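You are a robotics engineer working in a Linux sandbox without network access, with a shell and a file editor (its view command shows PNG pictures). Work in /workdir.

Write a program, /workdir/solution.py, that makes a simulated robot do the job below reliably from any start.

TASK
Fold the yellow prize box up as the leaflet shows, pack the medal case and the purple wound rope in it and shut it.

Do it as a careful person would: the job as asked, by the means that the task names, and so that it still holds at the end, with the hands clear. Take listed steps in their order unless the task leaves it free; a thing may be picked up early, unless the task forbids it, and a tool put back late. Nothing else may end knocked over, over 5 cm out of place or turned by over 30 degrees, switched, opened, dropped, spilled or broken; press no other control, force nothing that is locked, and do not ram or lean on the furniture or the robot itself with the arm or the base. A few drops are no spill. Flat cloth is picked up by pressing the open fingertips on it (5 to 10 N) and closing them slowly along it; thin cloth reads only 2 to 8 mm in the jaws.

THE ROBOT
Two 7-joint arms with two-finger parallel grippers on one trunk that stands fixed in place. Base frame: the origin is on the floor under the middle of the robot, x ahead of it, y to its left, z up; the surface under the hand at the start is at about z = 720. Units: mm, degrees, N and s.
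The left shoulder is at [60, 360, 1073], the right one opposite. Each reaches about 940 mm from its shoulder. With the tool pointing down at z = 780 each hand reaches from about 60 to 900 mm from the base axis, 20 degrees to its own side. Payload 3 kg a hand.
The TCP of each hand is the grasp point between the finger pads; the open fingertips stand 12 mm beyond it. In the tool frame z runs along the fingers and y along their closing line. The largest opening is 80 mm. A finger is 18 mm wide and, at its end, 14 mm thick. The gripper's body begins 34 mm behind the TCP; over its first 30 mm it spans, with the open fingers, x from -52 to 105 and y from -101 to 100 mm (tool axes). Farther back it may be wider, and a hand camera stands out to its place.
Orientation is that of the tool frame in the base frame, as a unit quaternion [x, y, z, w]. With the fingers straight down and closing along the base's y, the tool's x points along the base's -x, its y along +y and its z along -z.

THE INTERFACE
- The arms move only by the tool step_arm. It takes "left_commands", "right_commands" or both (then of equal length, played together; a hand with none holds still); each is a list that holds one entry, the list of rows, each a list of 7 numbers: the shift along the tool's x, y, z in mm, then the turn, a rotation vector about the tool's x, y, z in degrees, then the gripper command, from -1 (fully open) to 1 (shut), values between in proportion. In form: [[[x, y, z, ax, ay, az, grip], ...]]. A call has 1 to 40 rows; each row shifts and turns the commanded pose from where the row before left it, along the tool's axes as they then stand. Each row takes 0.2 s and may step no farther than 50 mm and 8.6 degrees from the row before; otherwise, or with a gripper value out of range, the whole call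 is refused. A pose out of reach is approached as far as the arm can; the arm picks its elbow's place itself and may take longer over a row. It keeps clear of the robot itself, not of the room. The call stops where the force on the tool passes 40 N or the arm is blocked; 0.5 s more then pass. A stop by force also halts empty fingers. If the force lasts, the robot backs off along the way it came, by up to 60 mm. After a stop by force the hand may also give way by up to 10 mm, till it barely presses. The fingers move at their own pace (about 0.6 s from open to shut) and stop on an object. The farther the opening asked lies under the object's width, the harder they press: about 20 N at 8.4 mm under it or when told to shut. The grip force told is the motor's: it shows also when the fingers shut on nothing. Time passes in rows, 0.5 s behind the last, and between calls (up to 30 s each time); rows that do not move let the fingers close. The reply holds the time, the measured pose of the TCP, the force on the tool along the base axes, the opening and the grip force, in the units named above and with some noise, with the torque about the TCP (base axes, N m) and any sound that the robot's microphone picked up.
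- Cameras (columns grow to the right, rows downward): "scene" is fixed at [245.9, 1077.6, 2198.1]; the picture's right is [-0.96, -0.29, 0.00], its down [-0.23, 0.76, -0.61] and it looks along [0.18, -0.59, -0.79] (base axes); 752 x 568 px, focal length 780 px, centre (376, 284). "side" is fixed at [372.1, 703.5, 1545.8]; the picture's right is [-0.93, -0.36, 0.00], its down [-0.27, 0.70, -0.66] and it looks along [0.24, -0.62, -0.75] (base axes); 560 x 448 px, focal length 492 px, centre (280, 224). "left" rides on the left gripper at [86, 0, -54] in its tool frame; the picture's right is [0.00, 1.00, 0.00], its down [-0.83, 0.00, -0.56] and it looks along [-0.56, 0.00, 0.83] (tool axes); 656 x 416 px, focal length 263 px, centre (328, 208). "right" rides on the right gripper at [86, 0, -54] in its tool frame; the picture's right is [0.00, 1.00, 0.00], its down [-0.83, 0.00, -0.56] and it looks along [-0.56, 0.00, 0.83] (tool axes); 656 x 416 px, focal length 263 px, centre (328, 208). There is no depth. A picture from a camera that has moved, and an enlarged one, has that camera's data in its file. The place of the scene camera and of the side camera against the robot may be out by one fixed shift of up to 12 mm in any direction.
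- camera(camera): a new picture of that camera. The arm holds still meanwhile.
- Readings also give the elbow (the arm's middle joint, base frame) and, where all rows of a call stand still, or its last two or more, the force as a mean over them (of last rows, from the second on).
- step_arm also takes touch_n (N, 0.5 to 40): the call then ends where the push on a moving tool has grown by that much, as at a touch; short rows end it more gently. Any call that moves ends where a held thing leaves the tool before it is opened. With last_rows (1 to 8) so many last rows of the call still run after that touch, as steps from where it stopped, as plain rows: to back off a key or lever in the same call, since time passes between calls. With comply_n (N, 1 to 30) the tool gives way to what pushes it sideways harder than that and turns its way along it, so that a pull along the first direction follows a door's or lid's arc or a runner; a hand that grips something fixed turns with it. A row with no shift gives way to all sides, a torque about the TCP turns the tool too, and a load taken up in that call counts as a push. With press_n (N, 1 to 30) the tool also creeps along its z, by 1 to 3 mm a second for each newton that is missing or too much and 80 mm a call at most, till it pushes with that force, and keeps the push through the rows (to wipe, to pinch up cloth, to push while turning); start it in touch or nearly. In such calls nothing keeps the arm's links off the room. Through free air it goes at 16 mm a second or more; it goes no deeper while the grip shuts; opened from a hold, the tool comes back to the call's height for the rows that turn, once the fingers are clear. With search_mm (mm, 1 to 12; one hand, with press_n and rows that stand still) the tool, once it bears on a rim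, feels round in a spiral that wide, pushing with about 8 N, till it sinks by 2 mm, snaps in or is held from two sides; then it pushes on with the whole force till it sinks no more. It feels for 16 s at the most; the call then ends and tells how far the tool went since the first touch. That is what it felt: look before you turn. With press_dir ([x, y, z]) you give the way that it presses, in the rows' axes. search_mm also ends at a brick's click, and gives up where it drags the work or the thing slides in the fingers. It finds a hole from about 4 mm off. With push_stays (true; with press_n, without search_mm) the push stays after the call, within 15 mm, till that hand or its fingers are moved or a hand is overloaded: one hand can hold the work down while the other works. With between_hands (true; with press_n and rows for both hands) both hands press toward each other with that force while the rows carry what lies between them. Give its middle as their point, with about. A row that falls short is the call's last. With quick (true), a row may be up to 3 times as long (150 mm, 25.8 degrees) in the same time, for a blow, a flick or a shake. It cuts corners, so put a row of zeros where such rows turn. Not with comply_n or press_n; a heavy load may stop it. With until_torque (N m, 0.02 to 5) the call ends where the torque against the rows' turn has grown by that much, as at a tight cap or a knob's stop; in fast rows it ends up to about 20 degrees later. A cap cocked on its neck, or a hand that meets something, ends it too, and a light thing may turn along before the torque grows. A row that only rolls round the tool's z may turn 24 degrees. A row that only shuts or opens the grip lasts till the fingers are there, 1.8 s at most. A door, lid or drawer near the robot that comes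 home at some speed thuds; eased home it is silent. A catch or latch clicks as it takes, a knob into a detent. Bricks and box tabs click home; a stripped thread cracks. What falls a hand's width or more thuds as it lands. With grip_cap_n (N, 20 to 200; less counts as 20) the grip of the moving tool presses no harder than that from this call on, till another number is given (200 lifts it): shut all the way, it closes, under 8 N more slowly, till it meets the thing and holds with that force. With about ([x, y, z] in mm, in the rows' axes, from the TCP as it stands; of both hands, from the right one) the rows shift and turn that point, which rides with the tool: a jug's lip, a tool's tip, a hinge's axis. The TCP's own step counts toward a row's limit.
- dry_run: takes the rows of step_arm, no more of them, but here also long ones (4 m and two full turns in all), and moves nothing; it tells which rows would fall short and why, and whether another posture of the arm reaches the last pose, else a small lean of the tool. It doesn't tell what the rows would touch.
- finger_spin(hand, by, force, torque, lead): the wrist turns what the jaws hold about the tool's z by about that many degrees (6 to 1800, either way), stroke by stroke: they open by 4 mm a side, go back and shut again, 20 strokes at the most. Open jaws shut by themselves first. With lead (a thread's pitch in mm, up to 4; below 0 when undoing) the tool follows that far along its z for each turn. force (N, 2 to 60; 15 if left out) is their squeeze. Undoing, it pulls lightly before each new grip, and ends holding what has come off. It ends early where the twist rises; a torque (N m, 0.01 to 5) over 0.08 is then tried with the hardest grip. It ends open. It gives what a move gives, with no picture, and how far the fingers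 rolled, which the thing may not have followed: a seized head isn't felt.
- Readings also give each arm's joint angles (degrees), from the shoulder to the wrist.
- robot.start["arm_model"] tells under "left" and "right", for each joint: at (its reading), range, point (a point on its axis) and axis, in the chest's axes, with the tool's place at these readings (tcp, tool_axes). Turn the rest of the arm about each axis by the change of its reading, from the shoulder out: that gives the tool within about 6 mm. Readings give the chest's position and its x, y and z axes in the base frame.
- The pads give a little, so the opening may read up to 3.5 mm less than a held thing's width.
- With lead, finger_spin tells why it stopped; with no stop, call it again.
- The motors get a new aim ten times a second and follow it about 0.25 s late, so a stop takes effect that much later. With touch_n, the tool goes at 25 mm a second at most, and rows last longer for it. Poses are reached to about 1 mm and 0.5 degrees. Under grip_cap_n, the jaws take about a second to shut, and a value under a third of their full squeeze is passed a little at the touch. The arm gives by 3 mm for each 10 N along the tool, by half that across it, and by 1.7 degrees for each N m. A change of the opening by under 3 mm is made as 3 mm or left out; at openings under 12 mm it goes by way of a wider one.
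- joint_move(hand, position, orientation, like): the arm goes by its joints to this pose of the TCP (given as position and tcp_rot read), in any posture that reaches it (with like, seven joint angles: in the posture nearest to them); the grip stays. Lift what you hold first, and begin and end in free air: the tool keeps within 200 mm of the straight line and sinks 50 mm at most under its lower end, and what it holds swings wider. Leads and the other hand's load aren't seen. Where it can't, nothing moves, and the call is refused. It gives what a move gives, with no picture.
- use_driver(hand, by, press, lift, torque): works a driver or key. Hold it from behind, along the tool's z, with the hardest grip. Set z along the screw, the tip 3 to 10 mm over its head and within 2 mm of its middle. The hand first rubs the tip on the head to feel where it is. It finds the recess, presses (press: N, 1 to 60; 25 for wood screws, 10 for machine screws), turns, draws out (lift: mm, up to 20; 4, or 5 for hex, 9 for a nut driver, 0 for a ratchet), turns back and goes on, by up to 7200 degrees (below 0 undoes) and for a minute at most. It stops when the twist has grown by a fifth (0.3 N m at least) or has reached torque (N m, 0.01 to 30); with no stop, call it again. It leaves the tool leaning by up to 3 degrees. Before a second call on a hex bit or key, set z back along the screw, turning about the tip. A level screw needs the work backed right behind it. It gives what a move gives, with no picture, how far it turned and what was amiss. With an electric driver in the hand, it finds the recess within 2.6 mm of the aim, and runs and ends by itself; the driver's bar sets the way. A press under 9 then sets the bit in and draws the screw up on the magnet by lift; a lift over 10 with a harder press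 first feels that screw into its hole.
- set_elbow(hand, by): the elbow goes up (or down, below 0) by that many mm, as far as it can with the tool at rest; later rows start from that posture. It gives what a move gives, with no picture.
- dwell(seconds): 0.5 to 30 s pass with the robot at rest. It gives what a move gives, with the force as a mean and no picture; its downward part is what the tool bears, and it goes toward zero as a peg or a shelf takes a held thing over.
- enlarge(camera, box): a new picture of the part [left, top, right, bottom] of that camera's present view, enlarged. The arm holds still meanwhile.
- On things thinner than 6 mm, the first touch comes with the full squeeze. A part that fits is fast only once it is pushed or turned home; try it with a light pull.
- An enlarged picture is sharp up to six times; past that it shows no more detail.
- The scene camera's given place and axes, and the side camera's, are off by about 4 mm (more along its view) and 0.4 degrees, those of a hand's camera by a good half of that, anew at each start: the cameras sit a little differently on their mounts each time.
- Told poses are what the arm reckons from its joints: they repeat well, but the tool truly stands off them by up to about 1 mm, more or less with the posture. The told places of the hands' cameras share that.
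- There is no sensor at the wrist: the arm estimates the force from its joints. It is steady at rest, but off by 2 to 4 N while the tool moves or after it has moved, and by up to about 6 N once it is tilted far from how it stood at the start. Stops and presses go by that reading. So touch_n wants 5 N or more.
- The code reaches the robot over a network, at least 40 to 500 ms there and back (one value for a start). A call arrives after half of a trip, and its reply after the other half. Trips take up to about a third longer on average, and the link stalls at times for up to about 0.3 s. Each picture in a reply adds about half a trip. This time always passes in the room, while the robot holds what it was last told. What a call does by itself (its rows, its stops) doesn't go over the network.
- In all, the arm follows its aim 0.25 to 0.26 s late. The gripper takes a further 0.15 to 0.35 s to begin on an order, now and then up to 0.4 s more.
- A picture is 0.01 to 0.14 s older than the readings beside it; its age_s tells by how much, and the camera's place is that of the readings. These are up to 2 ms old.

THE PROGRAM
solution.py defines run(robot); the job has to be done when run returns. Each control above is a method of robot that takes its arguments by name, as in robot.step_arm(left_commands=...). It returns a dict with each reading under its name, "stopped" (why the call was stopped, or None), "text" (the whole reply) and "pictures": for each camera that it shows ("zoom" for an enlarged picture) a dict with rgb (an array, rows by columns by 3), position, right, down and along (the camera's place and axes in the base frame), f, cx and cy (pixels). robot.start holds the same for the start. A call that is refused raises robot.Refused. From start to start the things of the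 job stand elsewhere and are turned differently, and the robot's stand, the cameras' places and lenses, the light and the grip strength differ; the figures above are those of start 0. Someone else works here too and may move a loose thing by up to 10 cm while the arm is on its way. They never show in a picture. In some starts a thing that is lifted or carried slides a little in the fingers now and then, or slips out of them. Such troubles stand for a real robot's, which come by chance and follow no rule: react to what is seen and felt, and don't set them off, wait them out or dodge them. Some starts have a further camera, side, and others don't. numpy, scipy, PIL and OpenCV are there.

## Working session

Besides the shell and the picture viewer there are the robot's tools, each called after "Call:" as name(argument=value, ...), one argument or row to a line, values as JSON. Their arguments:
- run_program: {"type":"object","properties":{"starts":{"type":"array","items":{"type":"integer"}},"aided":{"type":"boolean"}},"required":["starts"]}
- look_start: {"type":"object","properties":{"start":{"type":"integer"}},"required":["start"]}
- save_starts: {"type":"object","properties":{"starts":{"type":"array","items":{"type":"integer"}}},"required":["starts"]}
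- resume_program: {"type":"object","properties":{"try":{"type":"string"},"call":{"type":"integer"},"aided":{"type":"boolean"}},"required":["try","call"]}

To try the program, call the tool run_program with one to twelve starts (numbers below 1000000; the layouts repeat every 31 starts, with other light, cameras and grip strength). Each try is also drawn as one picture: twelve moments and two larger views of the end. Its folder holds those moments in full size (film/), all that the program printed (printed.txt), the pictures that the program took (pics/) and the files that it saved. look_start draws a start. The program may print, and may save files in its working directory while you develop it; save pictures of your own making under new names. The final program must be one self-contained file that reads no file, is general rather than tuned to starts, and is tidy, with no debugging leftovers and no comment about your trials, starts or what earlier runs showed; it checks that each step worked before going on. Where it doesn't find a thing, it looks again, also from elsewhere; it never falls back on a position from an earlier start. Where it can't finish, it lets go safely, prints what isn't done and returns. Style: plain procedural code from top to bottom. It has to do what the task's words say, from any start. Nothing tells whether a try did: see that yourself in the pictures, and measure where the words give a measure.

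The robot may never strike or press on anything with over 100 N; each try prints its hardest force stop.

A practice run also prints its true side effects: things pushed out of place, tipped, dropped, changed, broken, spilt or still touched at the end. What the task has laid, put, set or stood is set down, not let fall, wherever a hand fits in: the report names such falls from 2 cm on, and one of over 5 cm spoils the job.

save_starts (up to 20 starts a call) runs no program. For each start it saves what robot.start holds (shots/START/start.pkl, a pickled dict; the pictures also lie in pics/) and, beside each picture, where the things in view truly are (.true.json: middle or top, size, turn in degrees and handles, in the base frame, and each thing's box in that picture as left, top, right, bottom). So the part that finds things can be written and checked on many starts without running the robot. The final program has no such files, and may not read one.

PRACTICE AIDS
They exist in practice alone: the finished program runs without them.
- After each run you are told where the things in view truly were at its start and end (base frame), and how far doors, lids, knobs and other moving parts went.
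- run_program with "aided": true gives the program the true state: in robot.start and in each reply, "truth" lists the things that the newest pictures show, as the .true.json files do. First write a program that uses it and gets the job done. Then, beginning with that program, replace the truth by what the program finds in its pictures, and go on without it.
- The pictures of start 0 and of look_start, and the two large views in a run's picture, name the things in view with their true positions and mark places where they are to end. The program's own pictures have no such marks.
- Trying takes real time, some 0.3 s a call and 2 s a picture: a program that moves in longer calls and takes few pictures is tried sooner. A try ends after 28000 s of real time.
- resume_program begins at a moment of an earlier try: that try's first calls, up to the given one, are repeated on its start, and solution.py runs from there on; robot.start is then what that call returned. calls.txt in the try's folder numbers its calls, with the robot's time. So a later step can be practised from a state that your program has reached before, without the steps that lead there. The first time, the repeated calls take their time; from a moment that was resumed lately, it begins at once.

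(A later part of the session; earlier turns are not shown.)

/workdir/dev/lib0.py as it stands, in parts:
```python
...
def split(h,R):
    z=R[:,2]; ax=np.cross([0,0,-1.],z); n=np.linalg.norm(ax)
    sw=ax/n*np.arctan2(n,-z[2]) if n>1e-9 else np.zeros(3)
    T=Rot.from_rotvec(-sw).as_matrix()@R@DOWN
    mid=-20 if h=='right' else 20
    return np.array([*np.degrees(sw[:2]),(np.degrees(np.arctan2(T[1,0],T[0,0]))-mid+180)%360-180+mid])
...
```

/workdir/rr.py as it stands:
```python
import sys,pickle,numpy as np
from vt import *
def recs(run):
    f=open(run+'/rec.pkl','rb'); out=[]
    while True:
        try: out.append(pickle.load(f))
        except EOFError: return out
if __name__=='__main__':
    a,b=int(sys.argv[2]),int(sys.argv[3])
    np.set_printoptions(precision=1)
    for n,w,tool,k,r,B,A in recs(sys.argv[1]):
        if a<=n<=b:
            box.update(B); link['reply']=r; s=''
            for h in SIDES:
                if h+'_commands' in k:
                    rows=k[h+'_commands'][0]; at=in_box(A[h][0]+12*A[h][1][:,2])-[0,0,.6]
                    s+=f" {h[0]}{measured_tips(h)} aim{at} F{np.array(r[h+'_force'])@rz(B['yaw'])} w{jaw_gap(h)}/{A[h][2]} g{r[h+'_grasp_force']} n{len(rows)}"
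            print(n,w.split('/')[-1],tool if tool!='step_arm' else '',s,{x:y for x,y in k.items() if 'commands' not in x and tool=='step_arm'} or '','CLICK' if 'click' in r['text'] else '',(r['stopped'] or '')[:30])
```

View /workdir/pics/leaf.png

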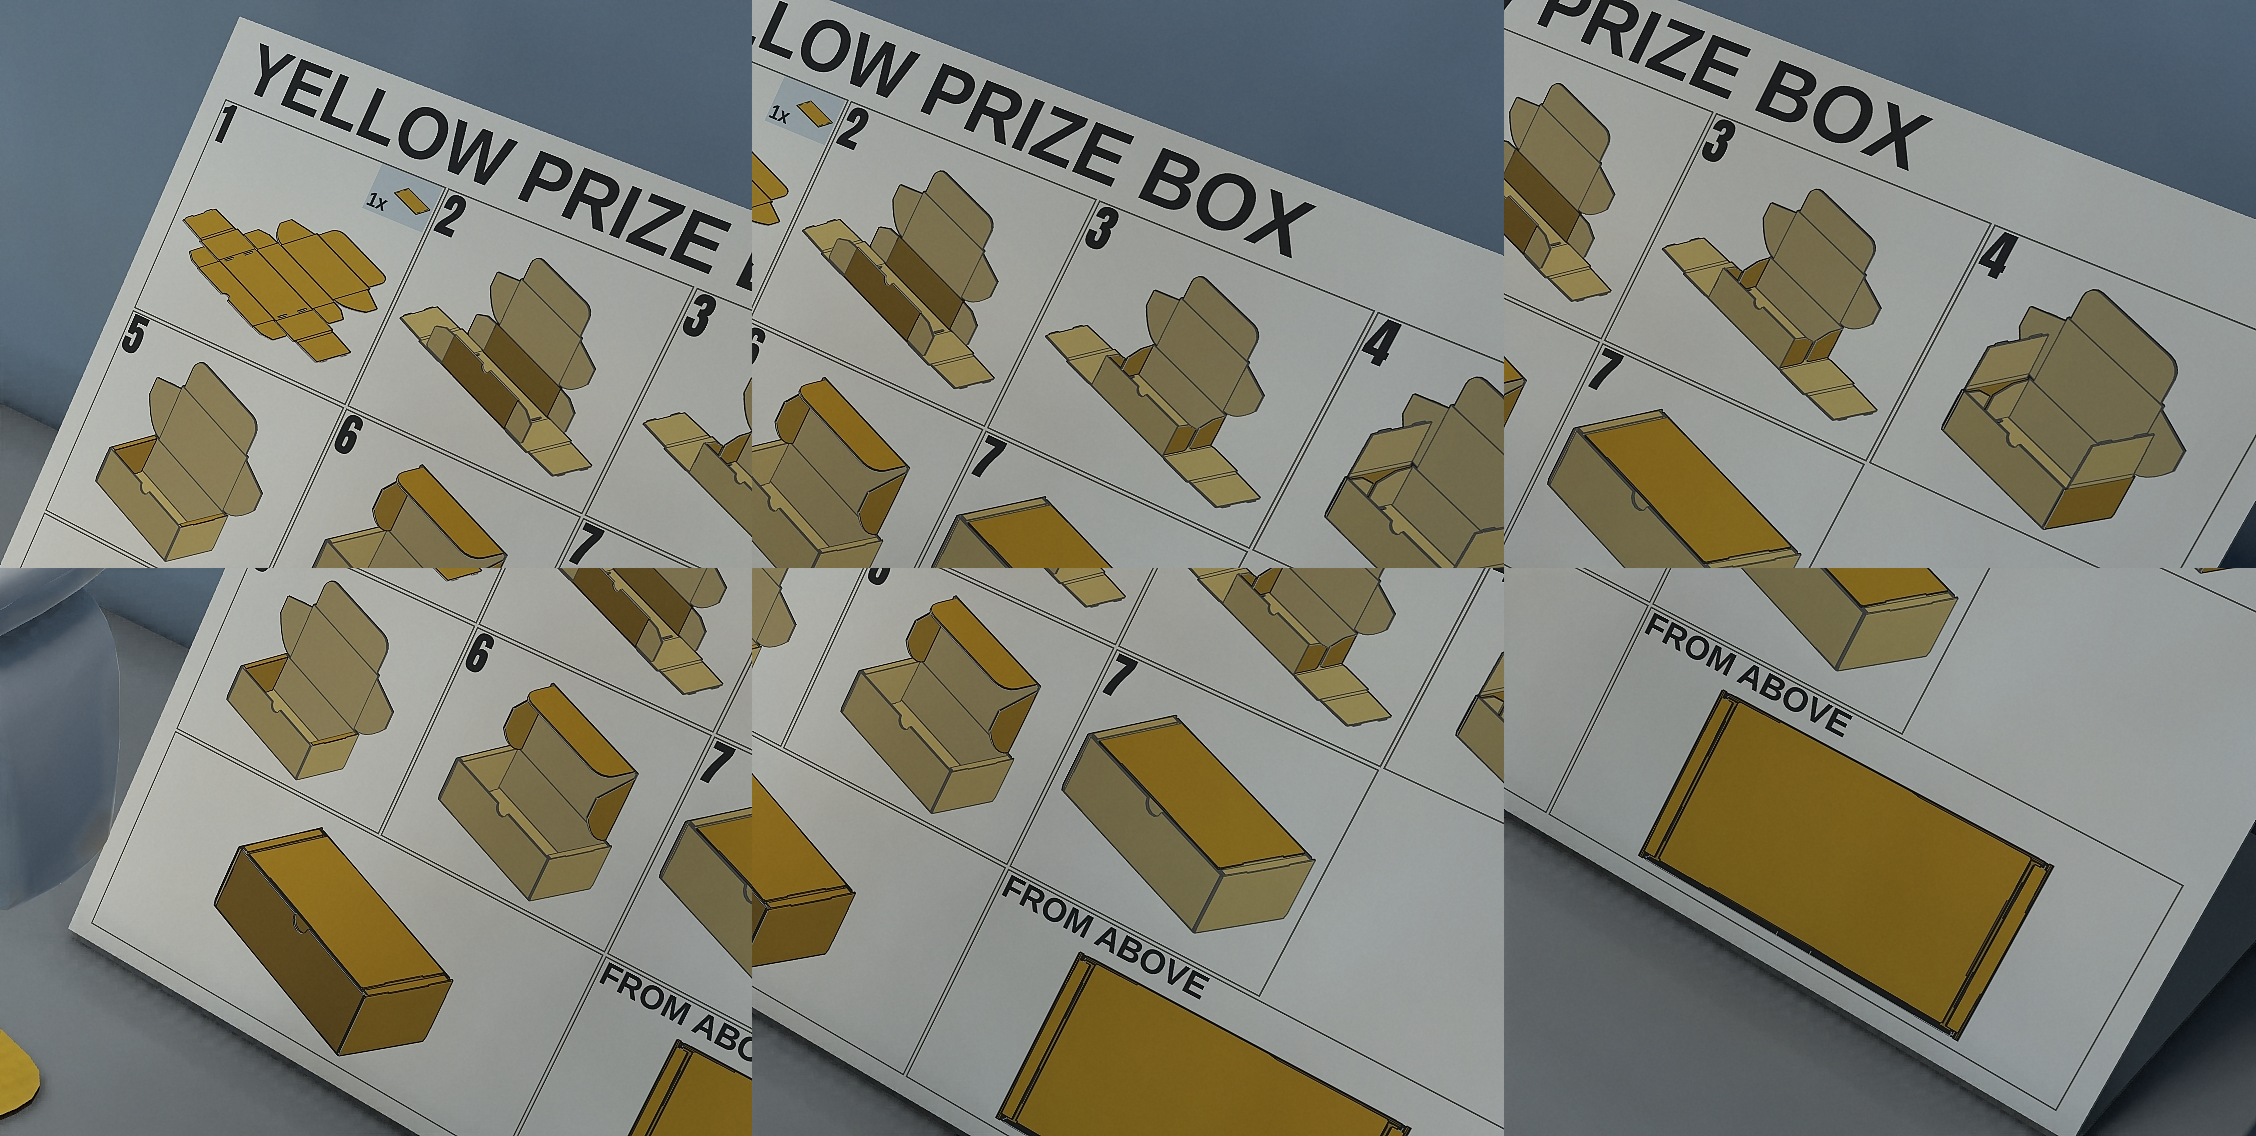

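Call:
run_program(
  starts=[146,147,148,149,151,152,153],
  aided=true,
)

```text
start 146: the program ran to its end; ended at 988 s after 423 calls; force stops 1, the hardest at 40 N; side effects: none; picture: runs/113_start146/film.png
truly, at the start (base frame, mm): yellow prize box middle [509.0, 32.0, 721.0], turned -84.0 degrees; medal case middle [670.0, -198.0, 728.0], turned 175.0 degrees; yellow prize box inside top [513.0, 33.0, 723.0], turned -84.0 degrees; purple wound rope middle [621.0, 482.0, 736.0], turned 65.0 degrees; yellow prize box left inner wall middle [485.0, 241.0, 721.0], turned to 0.0 degrees (shut 90.0, open 0.0); yellow prize box left wall top middle [489.0, 205.0, 721.0], turned to 0.0 degrees (shut 90.0, open 0.0); yellow prize box left outer wall middle [494.0, 169.0, 721.0], turned to -0.0 degrees (shut 90.0, open 0.0); yellow prize box left front ear middle [408.0, 146.0, 721.0], turned to -0.0 degrees (shut 90.0, open 0.0); yellow prize box left back ear middle [582.0, 166.0, 721.0], turned to 0.0 degrees (shut 90.0, open 0.0); yellow prize box left lid wing middle [671.0, 168.0, 721.0], turned to 0.0 degrees (shut 90.0, open 0.0); yellow prize box front wall middle [421.0, 22.0, 721.0], turned to 0.0 degrees (shut 90.0, open 0.0); yellow prize box back wall middle [598.0, 42.0, 721.0], turned to -0.0 degrees (shut 90.0, open 0.0); yellow prize box right inner wall middle [533.0, -176.0, 721.0], turned to 0.0 degrees (shut 90.0, open 0.0); leaflet middle [893.0, -160.0, 853.0], turned -98.0 degrees; yellow prize box right wall top middle [528.0, -140.0, 721.0], turned to 0.0 degrees (shut 90.0, open 0.0); yellow prize box right back ear middle [610.0, -82.0, 721.0], turned to 0.0 degrees (shut 90.0, open 0.0)
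truly, at the end (base frame, mm): yellow prize box middle [538.0, 43.0, 721.0], turned -89.0 degrees; medal case middle [533.0, 43.0, 731.0], turned -89.0 degrees; yellow prize box inside top [542.0, 43.0, 723.0], turned -89.0 degrees; purple wound rope middle [539.0, 49.0, 756.0], turned 0.0 degrees; yellow prize box left wall top middle [537.0, 143.0, 788.0], turned to 92.2 degrees (shut 90.0, open 0.0); yellow prize box right wall top middle [540.0, -57.0, 788.0], turned to 92.2 degrees (shut 90.0, open 0.0); yellow prize box left front ear middle [505.0, 142.0, 754.0], turned to 89.5 degrees (shut 90.0, open 0.0); yellow prize box left outer wall middle [536.0, 146.0, 755.0], turned to 89.6 degrees (shut 90.0, open 0.0); yellow prize box right front ear middle [509.0, -58.0, 754.0], turned to 89.7 degrees (shut 90.0, open 0.0); yellow prize box right outer wall middle [540.0, -61.0, 755.0], turned to 89.6 degrees (shut 90.0, open 0.0); yellow prize box left lid wing middle [538.0, 133.0, 762.0], turned to 95.3 degrees (shut 90.0, open 0.0); yellow prize box left inner wall middle [537.0, 139.0, 755.0], turned to 87.2 degrees (shut 90.0, open 0.0); yellow prize box right lid wing middle [541.0, -47.0, 762.0], turned to 95.3 degrees (shut 90.0, open 0.0); yellow prize box right inner wall middle [540.0, -53.0, 755.0], turned to 87.2 degrees (shut 90.0, open 0.0); yellow prize box left back ear middle [567.0, 143.0, 753.0], turned to 89.5 degrees (shut 90.0, open 0.0); yellow prize box right back ear middle [570.0, -57.0, 753.0], turned to 89.5 degrees (shut 90.0, open 0.0)
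truly, parts that move: yellow prize box left inner wall turns from 90 (shut) to 0 (open) degrees: 0 at the start, 0 to 119.7 on the way, 87.2 at the end; yellow prize box left wall top turns from 90 (shut) to 0 (open) degrees: 0 at the start, 0 to 98 on the way, 92.2 at the end; yellow prize box left outer wall turns from 90 (shut) to 0 (open) degrees: -0 at the start, -0.1 to 90.4 on the way, 89.6 at the end; yellow prize box left front ear turns from 90 (shut) to 0 (open) degrees: -0 at the start, -43.6 to 160 on the way, 89.5 at the end; yellow prize box left back ear turns from 90 (shut) to 0 (open) degrees: 0 at the start, 0 to 158.2 on the way, 89.5 at the end; yellow prize box left lid wing turns from 90 (shut) to 0 (open) degrees: 0 at the start, -1.4 to 167.6 on the way, 95.3 at the end; yellow prize box front wall turns from 90 (shut) to 0 (open) degrees: 0 at the start, 0 to 150.8 on the way, 89.3 at the end; yellow prize box back wall turns from 90 (shut) to 0 (open) degrees: -0 at the start, -0.2 to 91.1 on the way, 91.1 at the end

start 147: the program ran to its end; ended at 893 s after 435 calls; force stops 0; side effects: none; picture: runs/113_start147/film.png
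truly, at the start (base frame, mm): yellow prize box middle [469.0, -86.0, 721.0], turned -97.0 degrees; medal case middle [515.0, -404.0, 728.0], turned -7.0 degrees; yellow prize box inside top [473.0, -86.0, 723.0], turned -97.0 degrees; purple wound rope middle [712.0, 203.0, 736.0], turned -144.0 degrees; yellow prize box left inner wall middle [496.0, 123.0, 721.0], turned to 0.0 degrees (shut 90.0, open 0.0); yellow prize box left wall top middle [491.0, 87.0, 721.0], turned to 0.0 degrees (shut 90.0, open 0.0); yellow prize box right inner wall middle [442.0, -294.0, 721.0], turned to 0.0 degrees (shut 90.0, open 0.0); yellow prize box right wall top middle [447.0, -258.0, 721.0], turned to 0.0 degrees (shut 90.0, open 0.0); yellow prize box left outer wall middle [486.0, 50.0, 721.0], turned to -0.0 degrees (shut 90.0, open 0.0); yellow prize box right outer wall middle [451.0, -222.0, 721.0], turned to -0.0 degrees (shut 90.0, open 0.0); yellow prize box left back ear middle [572.0, 27.0, 721.0], turned to 0.0 degrees (shut 90.0, open 0.0); yellow prize box right front ear middle [366.0, -198.0, 721.0], turned to -0.0 degrees (shut 90.0, open 0.0); yellow prize box right back ear middle [540.0, -220.0, 721.0], turned to 0.0 degrees (shut 90.0, open 0.0); yellow prize box left lid wing middle [659.0, 8.0, 721.0], turned to 0.0 degrees (shut 90.0, open 0.0); yellow prize box left front ear middle [398.0, 49.0, 721.0], turned to -0.0 degrees (shut 90.0, open 0.0); yellow prize box right lid wing middle [629.0, -224.0, 721.0], turned to 0.0 degrees (shut 90.0, open 0.0)
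truly, at the end (base frame, mm): yellow prize box middle [538.0, 43.0, 721.0], turned -90.0 degrees; medal case middle [532.0, 43.0, 731.0], turned 90.0 degrees; yellow prize box inside top [542.0, 43.0, 723.0], turned -90.0 degrees; purple wound rope middle [537.0, 38.0, 756.0], turned -180.0 degrees; yellow prize box left wall top middle [538.0, 143.0, 788.0], turned to 91.5 degrees (shut 90.0, open 0.0); yellow prize box right wall top middle [539.0, -57.0, 788.0], turned to 92.7 degrees (shut 90.0, open 0.0); yellow prize box left front ear middle [506.0, 143.0, 754.0], turned to 89.5 degrees (shut 90.0, open 0.0); yellow prize box left outer wall middle [538.0, 147.0, 755.0], turned to 89.6 degrees (shut 90.0, open 0.0); yellow prize box right outer wall middle [539.0, -60.0, 755.0], turned to 89.6 degrees (shut 90.0, open 0.0); yellow prize box right front ear middle [508.0, -57.0, 754.0], turned to 89.5 degrees (shut 90.0, open 0.0); yellow prize box left lid wing middle [539.0, 133.0, 762.0], turned to 95.0 degrees (shut 90.0, open 0.0); yellow prize box right lid wing middle [540.0, -47.0, 761.0], turned to 94.3 degrees (shut 90.0, open 0.0); yellow prize box left inner wall middle [538.0, 140.0, 755.0], turned to 87.9 degrees (shut 90.0, open 0.0); yellow prize box right inner wall middle [539.0, -53.0, 755.0], turned to 86.7 degrees (shut 90.0, open 0.0); yellow prize box left back ear middle [568.0, 144.0, 753.0], turned to 89.5 degrees (shut 90.0, open 0.0); yellow prize box right back ear middle [569.0, -57.0, 753.0], turned to 89.5 degrees (shut 90.0, open 0.0)
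truly, parts that move: yellow prize box left inner wall turns from 90 (shut) to 0 (open) degrees: 0 at the start, 0 to 118.8 on the way, 87.9 at the end; yellow prize box left wall top turns from 90 (shut) to 0 (open) degrees: 0 at the start, 0 to 98.1 on the way, 91.5 at the end; yellow prize box right inner wall turns from 90 (shut) to 0 (open) degrees: 0 at the start, -0.1 to 118.7 on the way, 86.7 at the end; yellow prize box right wall top turns from 90 (shut) to 0 (open) degrees: 0 at the start, 0 to 97.7 on the way, 92.7 at the end; yellow prize box left outer wall turns from 90 (shut) to 0 (open) degrees: -0 at the start, -0 to 90.4 on the way, 89.6 at the end; yellow prize box right outer wall turns from 90 (shut) to 0 (open) degrees: -0 at the start, -0 to 90.4 on the way, 89.6 at the end; yellow prize box left back ear turns from 90 (shut) to 0 (open) degrees: 0 at the start, 0 to 157.5 on the way, 89.5 at the end; yellow prize box right front ear turns from 90 (shut) to 0 (open) degrees: -0 at the start, -36 to 160.1 on the way, 89.5 at the end

start 148: the program ran to its end; ended at 1044 s after 429 calls; force stops 2, the hardest at 40 N; side effects: none; picture: runs/113_start148/film.png
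truly, at the start (base frame, mm): yellow prize box middle [512.0, 71.0, 721.0], turned -109.0 degrees; medal case middle [679.0, -245.0, 728.0], turned -158.0 degrees; yellow prize box inside top [516.0, 69.0, 723.0], turned -109.0 degrees; purple wound rope middle [681.0, 286.0, 736.0], turned 122.0 degrees; yellow prize box left inner wall middle [582.0, 269.0, 721.0], turned to 0.0 degrees (shut 90.0, open 0.0); yellow prize box left wall top middle [570.0, 235.0, 721.0], turned to 0.0 degrees (shut 90.0, open 0.0); yellow prize box left outer wall middle [558.0, 200.0, 721.0], turned to -0.0 degrees (shut 90.0, open 0.0); yellow prize box left back ear middle [636.0, 159.0, 721.0], turned to 0.0 degrees (shut 90.0, open 0.0); yellow prize box left front ear middle [471.0, 217.0, 721.0], turned to -0.0 degrees (shut 90.0, open 0.0); yellow prize box left lid wing middle [717.0, 122.0, 721.0], turned to 0.0 degrees (shut 90.0, open 0.0); yellow prize box right lid wing middle [640.0, -98.0, 721.0], turned to 0.0 degrees (shut 90.0, open 0.0); yellow prize box back wall middle [596.0, 41.0, 721.0], turned to -0.0 degrees (shut 90.0, open 0.0); yellow prize box right back ear middle [554.0, -76.0, 721.0], turned to 0.0 degrees (shut 90.0, open 0.0); leaflet middle [919.0, -200.0, 853.0], turned -89.0 degrees; yellow prize box front wall middle [429.0, 100.0, 721.0], turned to 0.0 degrees (shut 90.0, open 0.0); yellow prize box lid middle [679.0, 12.0, 721.0], turned to -0.0 degrees (shut 90.0, open 0.0)
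truly, at the end (base frame, mm): yellow prize box middle [537.0, 43.0, 721.0], turned -89.0 degrees; medal case middle [530.0, 43.0, 731.0], turned -89.0 degrees; yellow prize box inside top [541.0, 43.0, 723.0], turned -89.0 degrees; purple wound rope middle [534.0, 49.0, 756.0], turned 1.0 degrees; yellow prize box left wall top middle [535.0, 143.0, 788.0], turned to 92.7 degrees (shut 90.0, open 0.0); yellow prize box right wall top middle [538.0, -57.0, 788.0], turned to 92.4 degrees (shut 90.0, open 0.0); yellow prize box left front ear middle [504.0, 142.0, 754.0], turned to 89.5 degrees (shut 90.0, open 0.0); yellow prize box left outer wall middle [535.0, 146.0, 755.0], turned to 89.6 degrees (shut 90.0, open 0.0); yellow prize box right outer wall middle [538.0, -61.0, 755.0], turned to 89.6 degrees (shut 90.0, open 0.0); yellow prize box right front ear middle [507.0, -58.0, 754.0], turned to 89.7 degrees (shut 90.0, open 0.0); yellow prize box right lid wing middle [540.0, -47.0, 762.0], turned to 94.7 degrees (shut 90.0, open 0.0); yellow prize box left lid wing middle [537.0, 132.0, 762.0], turned to 96.2 degrees (shut 90.0, open 0.0); yellow prize box left inner wall middle [535.0, 139.0, 755.0], turned to 86.7 degrees (shut 90.0, open 0.0); yellow prize box right inner wall middle [538.0, -54.0, 755.0], turned to 87.0 degrees (shut 90.0, open 0.0); yellow prize box left back ear middle [566.0, 143.0, 753.0], turned to 89.5 degrees (shut 90.0, open 0.0); yellow prize box right back ear middle [568.0, -57.0, 753.0], turned to 89.5 degrees (shut 90.0, open 0.0)
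truly, parts that move: yellow prize box left inner wall turns from 90 (shut) to 0 (open) degrees: 0 at the start, 0 to 116.1 on the way, 86.7 at the end; yellow prize box left wall top turns from 90 (shut) to 0 (open) degrees: 0 at the start, 0 to 98.1 on the way, 92.7 at the end; yellow prize box left outer wall turns from 90 (shut) to 0 (open) degrees: -0 at the start, -0.1 to 90.4 on the way, 89.6 at the end; yellow prize box left back ear turns from 90 (shut) to 0 (open) degrees: 0 at the start, 0 to 156.7 on the way, 89.5 at the end; yellow prize box left front ear turns from 90 (shut) to 0 (open) degrees: -0 at the start, -38.9 to 161.3 on the way, 89.5 at the end; yellow prize box left lid wing turns from 90 (shut) to 0 (open) degrees: 0 at the start, -1.4 to 168.4 on the way, 96.2 at the end; yellow prize box right lid wing turns from 90 (shut) to 0 (open) degrees: 0 at the start, 0 to 167.2 on the way, 94.7 at the end; yellow prize box back wall turns from 90 (shut) to 0 (open) degrees: -0 at the start, -0.1 to 91.1 on the way, 91.1 at the end

start 149: the program ran to its end; ended at 1039 s after 488 calls; force stops 6, the hardest at 40 N; side effects: none; picture: runs/113_start149/film.png
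truly, at the start (base frame, mm): yellow prize box middle [539.0, -126.0, 721.0], turned 59.0 degrees; medal case middle [729.0, -274.0, 728.0], turned -102.0 degrees; yellow prize box inside top [535.0, -124.0, 723.0], turned 59.0 degrees; purple wound rope middle [626.0, 304.0, 736.0], turned 81.0 degrees; yellow prize box left inner wall middle [430.0, -306.0, 721.0], turned to 0.0 degrees (shut 90.0, open 0.0); yellow prize box left wall top middle [448.0, -275.0, 721.0], turned to 0.0 degrees (shut 90.0, open 0.0); yellow prize box left outer wall middle [468.0, -243.0, 721.0], turned to -0.0 degrees (shut 90.0, open 0.0); yellow prize box left back ear middle [399.0, -187.0, 721.0], turned to 0.0 degrees (shut 90.0, open 0.0); yellow prize box left front ear middle [549.0, -278.0, 721.0], turned to -0.0 degrees (shut 90.0, open 0.0); yellow prize box left lid wing middle [327.0, -135.0, 721.0], turned to 0.0 degrees (shut 90.0, open 0.0); yellow prize box back wall middle [462.0, -80.0, 721.0], turned to -0.0 degrees (shut 90.0, open 0.0); yellow prize box front wall middle [614.0, -172.0, 721.0], turned to 0.0 degrees (shut 90.0, open 0.0); yellow prize box right inner wall middle [648.0, 53.0, 721.0], turned to 0.0 degrees (shut 90.0, open 0.0); yellow prize box lid middle [388.0, -35.0, 721.0], turned to -0.0 degrees (shut 90.0, open 0.0); yellow prize box right wall top middle [629.0, 22.0, 721.0], turned to 0.0 degrees (shut 90.0, open 0.0); yellow prize box right back ear middle [528.0, 26.0, 721.0], turned to 0.0 degrees (shut 90.0, open 0.0)
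truly, at the end (base frame, mm): yellow prize box middle [538.0, 47.0, 721.0], turned -90.0 degrees; medal case middle [532.0, 48.0, 731.0], turned -90.0 degrees; yellow prize box inside top [542.0, 47.0, 723.0], turned -90.0 degrees; purple wound rope middle [537.0, 42.0, 756.0], turned -179.0 degrees; yellow prize box left wall top middle [537.0, 148.0, 788.0], turned to 91.9 degrees (shut 90.0, open 0.0); yellow prize box right wall top middle [538.0, -53.0, 788.0], turned to 92.9 degrees (shut 90.0, open 0.0); yellow prize box left front ear middle [506.0, 147.0, 754.0], turned to 89.5 degrees (shut 90.0, open 0.0); yellow prize box left outer wall middle [537.0, 151.0, 755.0], turned to 89.6 degrees (shut 90.0, open 0.0); yellow prize box right outer wall middle [538.0, -56.0, 755.0], turned to 89.6 degrees (shut 90.0, open 0.0); yellow prize box right front ear middle [507.0, -53.0, 754.0], turned to 89.8 degrees (shut 90.0, open 0.0); yellow prize box left lid wing middle [539.0, 137.0, 762.0], turned to 95.7 degrees (shut 90.0, open 0.0); yellow prize box right lid wing middle [540.0, -42.0, 762.0], turned to 95.6 degrees (shut 90.0, open 0.0); yellow prize box left inner wall middle [537.0, 144.0, 755.0], turned to 87.5 degrees (shut 90.0, open 0.0); yellow prize box right inner wall middle [538.0, -49.0, 755.0], turned to 86.5 degrees (shut 90.0, open 0.0); yellow prize box left back ear middle [568.0, 148.0, 753.0], turned to 89.5 degrees (shut 90.0, open 0.0); yellow prize box right back ear middle [569.0, -53.0, 753.0], turned to 89.6 degrees (shut 90.0, open 0.0)
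truly, parts that move: yellow prize box left inner wall turns from 90 (shut) to 0 (open) degrees: 0 at the start, 0 to 107.1 on the way, 87.5 at the end; yellow prize box left wall top turns from 90 (shut) to 0 (open) degrees: 0 at the start, 0 to 98 on the way, 91.9 at the end; yellow prize box left outer wall turns from 90 (shut) to 0 (open) degrees: -0 at the start, -0.1 to 90.4 on the way, 89.6 at the end; yellow prize box left back ear turns from 90 (shut) to 0 (open) degrees: 0 at the start, 0 to 158.8 on the way, 89.5 at the end; yellow prize box left front ear turns from 90 (shut) to 0 (open) degrees: -0 at the start, -49.9 to 160.6 on the way, 89.5 at the end; yellow prize box left lid wing turns from 90 (shut) to 0 (open) degrees: 0 at the start, -2.7 to 168 on the way, 95.7 at the end; yellow prize box back wall turns from 90 (shut) to 0 (open) degrees: -0 at the start, -0.1 to 91.1 on the way, 91 at the end; yellow prize box front wall turns from 90 (shut) to 0 (open) degrees: 0 at the start, 0 to 152.5 on the way, 89.3 at the end

start 151: the program ran to its end; ended at 872 s after 427 calls; force stops 3, the hardest at 40 N; side effects: none; picture: runs/113_start151/film.png
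truly, at the start (base frame, mm): yellow prize box middle [585.0, 36.0, 721.0], turned -45.0 degrees; medal case middle [454.0, -211.0, 728.0], turned 18.0 degrees; yellow prize box inside top [588.0, 39.0, 723.0], turned -45.0 degrees; purple wound rope middle [470.0, 460.0, 736.0], turned 97.0 degrees; yellow prize box right front ear middle [613.0, -114.0, 721.0], turned to -0.0 degrees (shut 90.0, open 0.0); yellow prize box left inner wall middle [435.0, 183.0, 721.0], turned to 0.0 degrees (shut 90.0, open 0.0); yellow prize box right outer wall middle [683.0, -60.0, 721.0], turned to -0.0 degrees (shut 90.0, open 0.0); yellow prize box right wall top middle [709.0, -86.0, 721.0], turned to 0.0 degrees (shut 90.0, open 0.0); yellow prize box right inner wall middle [735.0, -111.0, 721.0], turned to 0.0 degrees (shut 90.0, open 0.0); yellow prize box left wall top middle [461.0, 158.0, 721.0], turned to 0.0 degrees (shut 90.0, open 0.0); yellow prize box left back ear middle [558.0, 186.0, 721.0], turned to 0.0 degrees (shut 90.0, open 0.0); yellow prize box left outer wall middle [488.0, 132.0, 721.0], turned to -0.0 degrees (shut 90.0, open 0.0); yellow prize box front wall middle [523.0, -27.0, 721.0], turned to 0.0 degrees (shut 90.0, open 0.0); yellow prize box right back ear middle [735.0, 11.0, 721.0], turned to 0.0 degrees (shut 90.0, open 0.0); yellow prize box left lid wing middle [626.0, 244.0, 721.0], turned to 0.0 degrees (shut 90.0, open 0.0); leaflet middle [919.0, -138.0, 853.0], turned -94.0 degrees
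truly, at the end (base frame, mm): yellow prize box middle [538.0, 38.0, 721.0], turned -90.0 degrees; medal case middle [533.0, 38.0, 731.0], turned 90.0 degrees; yellow prize box inside top [542.0, 38.0, 723.0], turned -90.0 degrees; purple wound rope middle [537.0, 31.0, 756.0], turned 180.0 degrees; yellow prize box left wall top middle [538.0, 139.0, 788.0], turned to 92.4 degrees (shut 90.0, open 0.0); yellow prize box right wall top middle [538.0, -62.0, 788.0], turned to 92.9 degrees (shut 90.0, open 0.0); yellow prize box left front ear middle [506.0, 138.0, 754.0], turned to 89.5 degrees (shut 90.0, open 0.0); yellow prize box left outer wall middle [538.0, 142.0, 755.0], turned to 89.6 degrees (shut 90.0, open 0.0); yellow prize box right front ear middle [506.0, -62.0, 754.0], turned to 89.5 degrees (shut 90.0, open 0.0); yellow prize box right outer wall middle [538.0, -65.0, 755.0], turned to 89.6 degrees (shut 90.0, open 0.0); yellow prize box right lid wing middle [539.0, -52.0, 762.0], turned to 94.8 degrees (shut 90.0, open 0.0); yellow prize box left lid wing middle [539.0, 128.0, 762.0], turned to 95.7 degrees (shut 90.0, open 0.0); yellow prize box left inner wall middle [538.0, 135.0, 755.0], turned to 87.0 degrees (shut 90.0, open 0.0); yellow prize box right inner wall middle [538.0, -58.0, 755.0], turned to 86.5 degrees (shut 90.0, open 0.0); yellow prize box right back ear middle [568.0, -62.0, 753.0], turned to 89.5 degrees (shut 90.0, open 0.0); yellow prize box left back ear middle [568.0, 138.0, 753.0], turned to 89.5 degrees (shut 90.0, open 0.0)
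truly, parts that move: yellow prize box right front ear turns from 90 (shut) to 0 (open) degrees: -0 at the start, -37.3 to 158.1 on the way, 89.5 at the end; yellow prize box left inner wall turns from 90 (shut) to 0 (open) degrees: 0 at the start, 0 to 118.7 on the way, 87 at the end; yellow prize box right outer wall turns from 90 (shut) to 0 (open) degrees: -0 at the start, -0 to 90.4 on the way, 89.6 at the end; yellow prize box right wall top turns from 90 (shut) to 0 (open) degrees: 0 at the start, -0.1 to 97.9 on the way, 92.9 at the end; yellow prize box right inner wall turns from 90 (shut) to 0 (open) degrees: 0 at the start, -0.1 to 118.7 on the way, 86.5 at the end; yellow prize box left wall top turns from 90 (shut) to 0 (open) degrees: 0 at the start, 0 to 98.1 on the way, 92.4 at the end; yellow prize box left back ear turns from 90 (shut) to 0 (open) degrees: 0 at the start, 0 to 157.4 on the way, 89.5 at the end; yellow prize box left outer wall turns from 90 (shut) to 0 (open) degrees: -0 at the start, -0.1 to 90.4 on the way, 89.6 at the end

start 152: the program ran to its end; ended at 1058 s after 493 calls; force stops 4, the hardest at 40 N; side effects: none; picture: runs/113_start152/film.png
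truly, at the start (base frame, mm): yellow prize box middle [558.0, -127.0, 721.0], turned -61.0 degrees; medal case middle [734.0, -419.0, 728.0], turned -99.0 degrees; yellow prize box inside top [561.0, -125.0, 723.0], turned -61.0 degrees; purple wound rope middle [555.0, 286.0, 736.0], turned -73.0 degrees; yellow prize box left back ear middle [574.0, 24.0, 721.0], turned to 0.0 degrees (shut 90.0, open 0.0); yellow prize box left lid wing middle [655.0, 61.0, 721.0], turned to 0.0 degrees (shut 90.0, open 0.0); yellow prize box right front ear middle [542.0, -279.0, 721.0], turned to -0.0 degrees (shut 90.0, open 0.0); yellow prize box left inner wall middle [456.0, 56.0, 721.0], turned to 0.0 degrees (shut 90.0, open 0.0); yellow prize box right inner wall middle [660.0, -311.0, 721.0], turned to 0.0 degrees (shut 90.0, open 0.0); yellow prize box left wall top middle [473.0, 25.0, 721.0], turned to 0.0 degrees (shut 90.0, open 0.0); yellow prize box right wall top middle [643.0, -279.0, 721.0], turned to 0.0 degrees (shut 90.0, open 0.0); yellow prize box left outer wall middle [491.0, -8.0, 721.0], turned to -0.0 degrees (shut 90.0, open 0.0); yellow prize box right outer wall middle [625.0, -247.0, 721.0], turned to -0.0 degrees (shut 90.0, open 0.0); yellow prize box lid middle [712.0, -41.0, 721.0], turned to -0.0 degrees (shut 90.0, open 0.0); yellow prize box back wall middle [636.0, -84.0, 721.0], turned to -0.0 degrees (shut 90.0, open 0.0); yellow prize box front wall middle [480.0, -170.0, 721.0], turned to 0.0 degrees (shut 90.0, open 0.0)
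truly, at the end (base frame, mm): yellow prize box middle [539.0, 46.0, 721.0], turned -89.0 degrees; medal case middle [532.0, 46.0, 731.0], turned -89.0 degrees; yellow prize box inside top [543.0, 46.0, 723.0], turned -89.0 degrees; purple wound rope middle [539.0, 51.0, 756.0], turned 1.0 degrees; yellow prize box left wall top middle [537.0, 146.0, 788.0], turned to 91.4 degrees (shut 90.0, open 0.0); yellow prize box right wall top middle [541.0, -54.0, 788.0], turned to 92.0 degrees (shut 90.0, open 0.0); yellow prize box left front ear middle [505.0, 146.0, 754.0], turned to 89.5 degrees (shut 90.0, open 0.0); yellow prize box left outer wall middle [537.0, 150.0, 755.0], turned to 89.6 degrees (shut 90.0, open 0.0); yellow prize box right front ear middle [509.0, -54.0, 754.0], turned to 89.8 degrees (shut 90.0, open 0.0); yellow prize box right outer wall middle [541.0, -57.0, 755.0], turned to 89.6 degrees (shut 90.0, open 0.0); yellow prize box left lid wing middle [538.0, 136.0, 762.0], turned to 95.8 degrees (shut 90.0, open 0.0); yellow prize box right lid wing middle [542.0, -44.0, 761.0], turned to 94.6 degrees (shut 90.0, open 0.0); yellow prize box left inner wall middle [537.0, 143.0, 755.0], turned to 88.0 degrees (shut 90.0, open 0.0); yellow prize box right inner wall middle [541.0, -50.0, 755.0], turned to 87.3 degrees (shut 90.0, open 0.0); yellow prize box left back ear middle [567.0, 147.0, 753.0], turned to 89.5 degrees (shut 90.0, open 0.0); yellow prize box right back ear middle [571.0, -53.0, 753.0], turned to 89.5 degrees (shut 90.0, open 0.0)
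truly, parts that move: yellow prize box left back ear turns from 90 (shut) to 0 (open) degrees: 0 at the start, 0 to 156.9 on the way, 89.5 at the end; yellow prize box left lid wing turns from 90 (shut) to 0 (open) degrees: 0 at the start, -1.4 to 168.9 on the way, 95.8 at the end; yellow prize box right front ear turns from 90 (shut) to 0 (open) degrees: -0 at the start, -45 to 161.5 on the way, 89.8 at the end; yellow prize box left inner wall turns from 90 (shut) to 0 (open) degrees: 0 at the start, -0.1 to 109.9 on the way, 88 at the end; yellow prize box right inner wall turns from 90 (shut) to 0 (open) degrees: 0 at the start, -0.2 to 117.4 on the way, 87.3 at the end; yellow prize box left wall top turns from 90 (shut) to 0 (open) degrees: 0 at the start, -0.1 to 98 on the way, 91.4 at the end; yellow prize box right wall top turns from 90 (shut) to 0 (open) degrees: 0 at the start, -0.2 to 93.1 on the way, 92 at the end; yellow prize box left outer wall turns from 90 (shut) to 0 (open) degrees: -0 at the start, -0.2 to 90.4 on the way, 89.6 at the end

start 153: the program ran to its end; ended at 966 s after 450 calls; force stops 3, the hardest at 40 N; side effects: none; picture: runs/113_start153/film.png
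truly, at the start (base frame, mm): yellow prize box middle [551.0, -51.0, 721.0], turned -58.0 degrees; medal case middle [563.0, -366.0, 728.0], turned 172.0 degrees; yellow prize box inside top [554.0, -48.0, 723.0], turned -58.0 degrees; purple wound rope middle [677.0, 280.0, 736.0], turned -140.0 degrees; yellow prize box left lid wing middle [637.0, 142.0, 721.0], turned to 0.0 degrees (shut 90.0, open 0.0); yellow prize box right front ear middle [544.0, -203.0, 721.0], turned to -0.0 degrees (shut 90.0, open 0.0); yellow prize box left back ear middle [558.0, 102.0, 721.0], turned to 0.0 degrees (shut 90.0, open 0.0); yellow prize box right outer wall middle [624.0, -166.0, 721.0], turned to -0.0 degrees (shut 90.0, open 0.0); yellow prize box right wall top middle [644.0, -197.0, 721.0], turned to 0.0 degrees (shut 90.0, open 0.0); yellow prize box right inner wall middle [663.0, -228.0, 721.0], turned to 0.0 degrees (shut 90.0, open 0.0); yellow prize box tuck flap middle [771.0, 89.0, 721.0], turned to -0.0 degrees (shut 90.0, open 0.0); yellow prize box lid middle [700.0, 44.0, 721.0], turned to -0.0 degrees (shut 90.0, open 0.0); yellow prize box front wall middle [476.0, -98.0, 721.0], turned to 0.0 degrees (shut 90.0, open 0.0); yellow prize box left inner wall middle [438.0, 127.0, 721.0], turned to 0.0 degrees (shut 90.0, open 0.0); yellow prize box left wall top middle [458.0, 96.0, 721.0], turned to 0.0 degrees (shut 90.0, open 0.0); yellow prize box left outer wall middle [478.0, 65.0, 721.0], turned to -0.0 degrees (shut 90.0, open 0.0)
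truly, at the end (base frame, mm): yellow prize box middle [539.0, 44.0, 721.0], turned -90.0 degrees; medal case middle [532.0, 43.0, 731.0], turned -90.0 degrees; yellow prize box inside top [543.0, 44.0, 723.0], turned -90.0 degrees; purple wound rope middle [538.0, 38.0, 756.0], turned -180.0 degrees; yellow prize box right wall top middle [539.0, -56.0, 788.0], turned to 91.5 degrees (shut 90.0, open 0.0); yellow prize box left wall top middle [540.0, 144.0, 788.0], turned to 92.2 degrees (shut 90.0, open 0.0); yellow prize box right front ear middle [508.0, -56.0, 754.0], turned to 89.7 degrees (shut 90.0, open 0.0); yellow prize box right outer wall middle [539.0, -60.0, 755.0], turned to 89.6 degrees (shut 90.0, open 0.0); yellow prize box left front ear middle [508.0, 144.0, 754.0], turned to 89.5 degrees (shut 90.0, open 0.0); yellow prize box left outer wall middle [540.0, 147.0, 755.0], turned to 89.6 degrees (shut 90.0, open 0.0); yellow prize box right lid wing middle [541.0, -46.0, 762.0], turned to 95.8 degrees (shut 90.0, open 0.0); yellow prize box left lid wing middle [541.0, 132.0, 762.0], turned to 97.7 degrees (shut 90.0, open 0.0); yellow prize box right inner wall middle [539.0, -53.0, 755.0], turned to 87.8 degrees (shut 90.0, open 0.0); yellow prize box left inner wall middle [540.0, 140.0, 755.0], turned to 87.2 degrees (shut 90.0, open 0.0); yellow prize box right back ear middle [570.0, -56.0, 753.0], turned to 89.5 degrees (shut 90.0, open 0.0); yellow prize box left back ear middle [570.0, 144.0, 753.0], turned to 89.5 degrees (shut 90.0, open 0.0)
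truly, parts that move: yellow prize box left lid wing turns from 90 (shut) to 0 (open) degrees: 0 at the start, -1.5 to 170.1 on the way, 97.7 at the end; yellow prize box right front ear turns from 90 (shut) to 0 (open) degrees: -0 at the start, -38.7 to 159.1 on the way, 89.7 at the end; yellow prize box left back ear turns from 90 (shut) to 0 (open) degrees: 0 at the start, 0 to 156.3 on the way, 89.5 at the end; yellow prize box right outer wall turns from 90 (shut) to 0 (open) degrees: -0 at the start, -0 to 90.4 on the way, 89.6 at the end; yellow prize box right wall top turns from 90 (shut) to 0 (open) degrees: 0 at the start, -0.1 to 92.6 on the way, 91.5 at the end; yellow prize box right inner wall turns from 90 (shut) to 0 (open) degrees: 0 at the start, -0.1 to 114.6 on the way, 87.8 at the end; yellow prize box tuck flap turns from 90 (shut) to 0 (open) degrees: -0 at the start, -0 to 113.3 on the way, 88.1 at the end; yellow prize box lid turns from 90 (shut) to 0 (open) degrees: -0 at the start, -2.9 to 91.5 on the way, 91.5 at the end
```

```bash
cd /workdir; sed -i "s/or '!' in l or/or re.search(r' (fw|bw|l|tf|.ow|.be)!',l) or/" an; ./an runs/113_*
```

```text
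== runs/113_start146
  15    20 d0 first_look/share_out_items/note_item purpl [624. 474.] 151 err[-1.3  5.4] -3.8 z736.0 tilt0
 423   987 END
   i9 mr1 sb4 rfw4 41 cb1 fbe4 ffe2 csf2 rbw1 bsw2 hrw1 p2 fw2 ctf1 sl2 | edge 348.0 | bw87 | medal True [-0.6 -4.9 11. ] -90 0 | purpl True [-6.4 1.6 36. ] -1 0 |  bw91 l93 1.0 err(0.7,-0.0,-0.3)
== runs/113_start147
 435   893 END
   i10 mr2 sb5 rfw3 cb1 fbe4 ffe2 csf2 rbw1 bsw2 hrw1 p2 fw2 ctf1 sl2 | edge 348.0 | bw86 | medal True [ 0.4 -6.4 11. ] 90 0 | purpl True [ 5.2 -1.1 36. ] 0 0 |  bw91 l92 1.0 err(1.3,0.1,0.1)
== runs/113_start148
 429  1042 END
   i10 mr1 sb6 42 rfw2 cb1 fbe4 ffe2 csf2 rbw1 bsw2 hrw1 p2 fw2 ctf1 sl2 | edge 348.0 | bw87 | medal True [-0.6 -6.9 11. ] -90 0 | purpl True [-6.5 -2.8 36. ] -1 0 |  bw91 l90 1.0 err(1.3,-0.1,-0.0) rlwg!95
== runs/113_start149
 427   907    >> fold_wing stopped in row 9 (right hand): the held thing left the tool; the commanded pose is now the measured one
 488  1038 END
   i10 mr2 46 sb8 rfw5 cb1 fbe4 ffe2 csf2 rbw1 bsw2 hrw1 p2 fw2 ctf1 sl2 | edge 350.0 | bw85 | medal True [-1.7 -7.3 11. ] 90 0 | purpl True [ 5.5 -1.1 36. ] 1 0 |  bw91 l90 1.0 err(2.5,-0.4,0.0)
== runs/113_start151
 292   597 d24 hold_right_wall (541,37,-90) bw86 low22 0.92 err(0.7,-2.6,0.2) lfe!92
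 427   872 END
   i10 mr1 sb3 42 rfw4 cb1 fbe4 ffe2 csf2 rbw1 bsw2 hrw1 p2 fw2 ctf1 sl2 | edge 348.0 | bw87 | medal True [ 0.6 -4.2 11. ] -90 0 | purpl True [ 8. -0.2 36. ] -1 0 |  bw91 l97 1.0 err(0.6,0.3,0.1)
== runs/113_start152
 493  1058 END
   i9 mr2 44 sb7 rfw5 cb2 fbe4 ffe2 csf2 rbw1 bsw2 hrw1 p2 fw2 ctf1 sl2 | edge 398.0 | MISS raise_front_wall/peel_flap the finger missed the flap's edge l[-18.4   8.1   5.1] q[  6  41  26 129  -7   6 -61] r[  56.6 -123.2    3.8] q[  3  40  20 121 -32  23  51] | bw82 | medal True [-0.7 -6.7 11. ] -90 0 | purpl True [-4.5 0.6 36. ] -1 0 |  bw91 l90 0.99 err(0.5,-0.4,0.1)
== runs/113_start153
  15    18 d0 first_look/share_out_items/note_item medal [ 558. -363.] 82 err[-2.2 -5.3] 0.1 z728.0 tilt0
 238   505    >> crease_side_flap stopped in row 6 (right hand): the held thing left the tool; the commanded pose is now the measured one
 238   505    MISS crease_side_flap stopped in row 6 (right hand): the held  l[-269.7   -4.4   13.3] q[-30  28  29 146  58  20 -60] r[ 30.2 -58.3  90.
 402   863    >> fold_wing stopped in row 9 (left hand): the held thing left the tool; the commanded pose is now the measured one
 450   965 END
   i10 mr2 43 sb5 rfw2 cb2 fbe4 ffe2 csf3 rbw1 bsw2 hrw1 p2 fw2 ctf1 sl2 | edge 400.0 | bw82 | medal True [-0.3 -8. 11. ] -90 0 | purpl True [ 5.9 -1.3 36. ] 0 0 |  bw91 l90 1.0 err(0.7,0.3,0.2)
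```

```bash
cd /workdir; cat > /tmp/q.py <<'E'
import sys,glob,re; sys.path.insert(0,'/workdir')
from rr import *
np.set_printoptions(precision=0)
k0=0
for run in sorted(glob.glob('runs/11[0-3]*')):
    R=recs(run)
    for i,(n,w,tool,k,r,B,A) in enumerate(R):
        s=r['stopped']
        if s and 'force' in s and 'touch_n' not in k:
            h=re.search(r'\((\w+) hand',s)[1]; p=R[i-1][4]
            k0+=1
            if k0==1: print(r['text'][:700])
            if k0<34: print(run[-3:],n,w.split('/')[-1][:9],h[0],re.search(r'row (\d+)',s)[1],'q',np.array(r[h+'_joint angles']),'Fbefore',np.array(p[h+'_force']),'after',np.array(r[h+'_force']),round(r[h+'_position'][2]-p[h+'_position'][2],1))
print(k0)
E
python3 /tmp/q.py
```

```text
time_s: 130.3
left_position: [534.0, 165.2, 738.5]
left_tcp_rot: [0.054, 0.99, -0.128, -0.005]
left_force: [-0.8, -1.4, -0.3]
left_wrist_torque: [0.13, -0.01, 0.12]
left_gripper_width: 0.0
left_grasp_force: 23.0
left_joint angles: [-8.1, 37.0, 25.1, 133.0, -0.7, 11.0, 6.6]
left_elbow: [311.9, 360.9, 1280.0]
right_position: [507.9, -68.0, 739.1]
right_tcp_rot: [0.05, 0.991, 0.128, 0.008]
right_force: [1.2, 2.2, 2.5]
right_wrist_torque: [-0.11, 0.11, 0.3]
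right_gripper_width: 9.6
right_grasp_force: 0.1
right_joint angles: [4.8, 38.5, 22.5, 131.6, -10.8, 5.1, 38.4]
right_elbow: [313.1, -307.1, 1272.9]
left joints allow a turn about the tool's z of: [260.0, -150.0]
right joints allow a turn abou
124 68 slide_bla r 3 q [  5.  38.  22. 132. -11.   5.  38.] Fbefore [-1.  0.  3.] after [1. 2. 2.] 1.7
124 95 peel_flap l 3 q [  4.  41.  27. 129.  -8.   7. -62.] Fbefore [-2.  1. 14.] after [ 1. -2. -0.] 0.9
124 109 peel_flap l 3 q [  4.  41.  27. 130.  -8.   6. -62.] Fbefore [-4. -1. 14.] after [ 1. -2. -1.] 1.4
124 123 peel_flap l 4 q [  4.  41.  27. 130.  -8.   6. -62.] Fbefore [-4.  1. 14.] after [ 0. -1. -0.] 0.3
124 149 fold_flap l 30 q [  1.  39.  27. 133.  -0.   4. -70.] Fbefore [-4.  1. 14.] after [-1. -2. -1.] 0.1
125 114 peel_flap l 3 q [  5.  41.  27. 130.  -8.   6. -62.] Fbefore [-5.  3. 16.] after [-1.  1.  1.] 0.3
128 68 slide_bla r 18 q [-11.  46.  34. 124. -35.  17.  40.] Fbefore [ 1. -0.  4.] after [-0.  2. -0.] 0.9
128 77 slide_bla r 16 q [-10.  47.  34. 121. -29.  20.  28.] Fbefore [ 0. -0.  4.] after [0. 0. 0.] 0.3
132 59 slide_bla r 15 q [ -9.  42.  32. 133. -41.   9.  52.] Fbefore [-1. -0.  6.] after [-1.  0.  2.] 0.7
132 68 slide_bla r 14 q [ -7.  41.  31. 132. -30.  10.  40.] Fbefore [-0. -0.  9.] after [-1.  1.  5.] 1.9
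134 59 slide_bla l 8 q [ -4.  33.  23. 147.  -5.  -5.  34.] Fbefore [-1.  1.  7.] after [ 0. -2.  0.] 0.8
134 279 latch_sid r 5 q [ 46.  28.  -6. 134.  17.  24.  24.] Fbefore [ 1.  1. -0.] after [ 1.  1. -0.] -2.1
136 59 slide_bla r 8 q [  8.  37.  19. 136. -29.  -1.  65.] Fbefore [-1. -2.  7.] after [-2. -1.  1.] 0.6
136 141 fold_flap l 30 q [  2.  40.  27. 132.  -2.   4. -67.] Fbefore [-4.  2. 18.] after [1. 3. 3.] 0.4
136 321 latch_sid r 4 q [ 42.  29.  -4. 132.  14.  24.  26.] Fbefore [-2. -1.  0.] after [-2. -1.  2.] -3.0
137 63 slide_bla r 19 q [-13.  45.  36. 129. -40.  15.  42.] Fbefore [-4. -2.  9.] after [-2. -2.  8.] 2.1
137 72 slide_bla r 12 q [ -7.  42.  31. 130. -26.  12.  32.] Fbefore [-0. -2.  7.] after [-0.  3.  6.] 2.2
138 62 slide_bla l 6 q [ -8.  36.  26. 135.   2.  12.  -2.] Fbefore [-1.  2.  3.] after [ 1. -1. -2.] 1.2
139 59 slide_bla r 7 q [ 12.  34.  16. 142. -31.  -5.  70.] Fbefore [-2.  0.  7.] after [1. 1. 6.] 2.0
139 68 slide_bla l 14 q [ -7.  33.  27. 144.   6.   1.  10.] Fbefore [-2.  0.  4.] after [-2.  0.  1.] 1.8
139 100 peel_flap l 6 q [  8.  38.  26. 136.  -2.   1. -63.] Fbefore [-4.  2. 16.] after [-1. -2.  1.] 0.3
140 111 fold_flap l 29 q [  5.  37.  28. 139.   6.  -0. -72.] Fbefore [-4.  2. 16.] after [-1.  2.  1.] 0.4
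143 44 slide_bla r 10 q [  2.  38.  23. 136. -33.   1.  62.] Fbefore [-0. -1.  3.] after [ 0. -1. -0.] 1.1
144 54 slide_bla r 7 q [ 15.  34.  17. 142. -10.  -6.  55.] Fbefore [-0.  0.  4.] after [-0.  1. -0.] 0.9
144 63 slide_bla r 20 q [-15.  46.  38. 127. -41.  18.  39.] Fbefore [-2.  0.  6.] after [-2. -0.  9.] 2.0
144 99 peel_flap l 7 q [  8.  39.  26. 135.  -2.   2. -64.] Fbefore [-4.  4. 15.] after [-1. -0.  0.] 0.6
146 103 fold_flap l 30 q [  5.  37.  28. 139.   7.   0. -74.] Fbefore [-2.  2. 15.] after [2. 1. 1.] 0.0
148 63 slide_bla r 16 q [-11.  43.  34. 131. -41.  11.  48.] Fbefore [-2. -2.  6.] after [1. 4. 6.] 1.8
148 72 slide_bla r 11 q [ -2.  38.  26. 135. -26.   5.  45.] Fbefore [-2.  0.  8.] after [-2.  2.  6.] 1.4
149 34 slide_bla r 7 q [ -9.  34.  25. 140.   9.   6.   2.] Fbefore [1. 0. 3.] after [ 5. -1. -1.] 0.5
149 43 slide_bla r 4 q [ -9.  35.  25. 139.   4.   6.   8.] Fbefore [2. 1. 4.] after [ 4.  4. -0.] 1.1
149 52 slide_bla r 10 q [ -1.  36.  24. 137.   3.   6.  15.] Fbefore [2. 1. 5.] after [ 4.  2. -1.] 0.5
149 86 slide_bla l 5 q [ -0.  32.  22. 148.  -2.  -8.  40.] Fbefore [-1.  0.  5.] after [-0. -2.  6.] 0.4
44
```

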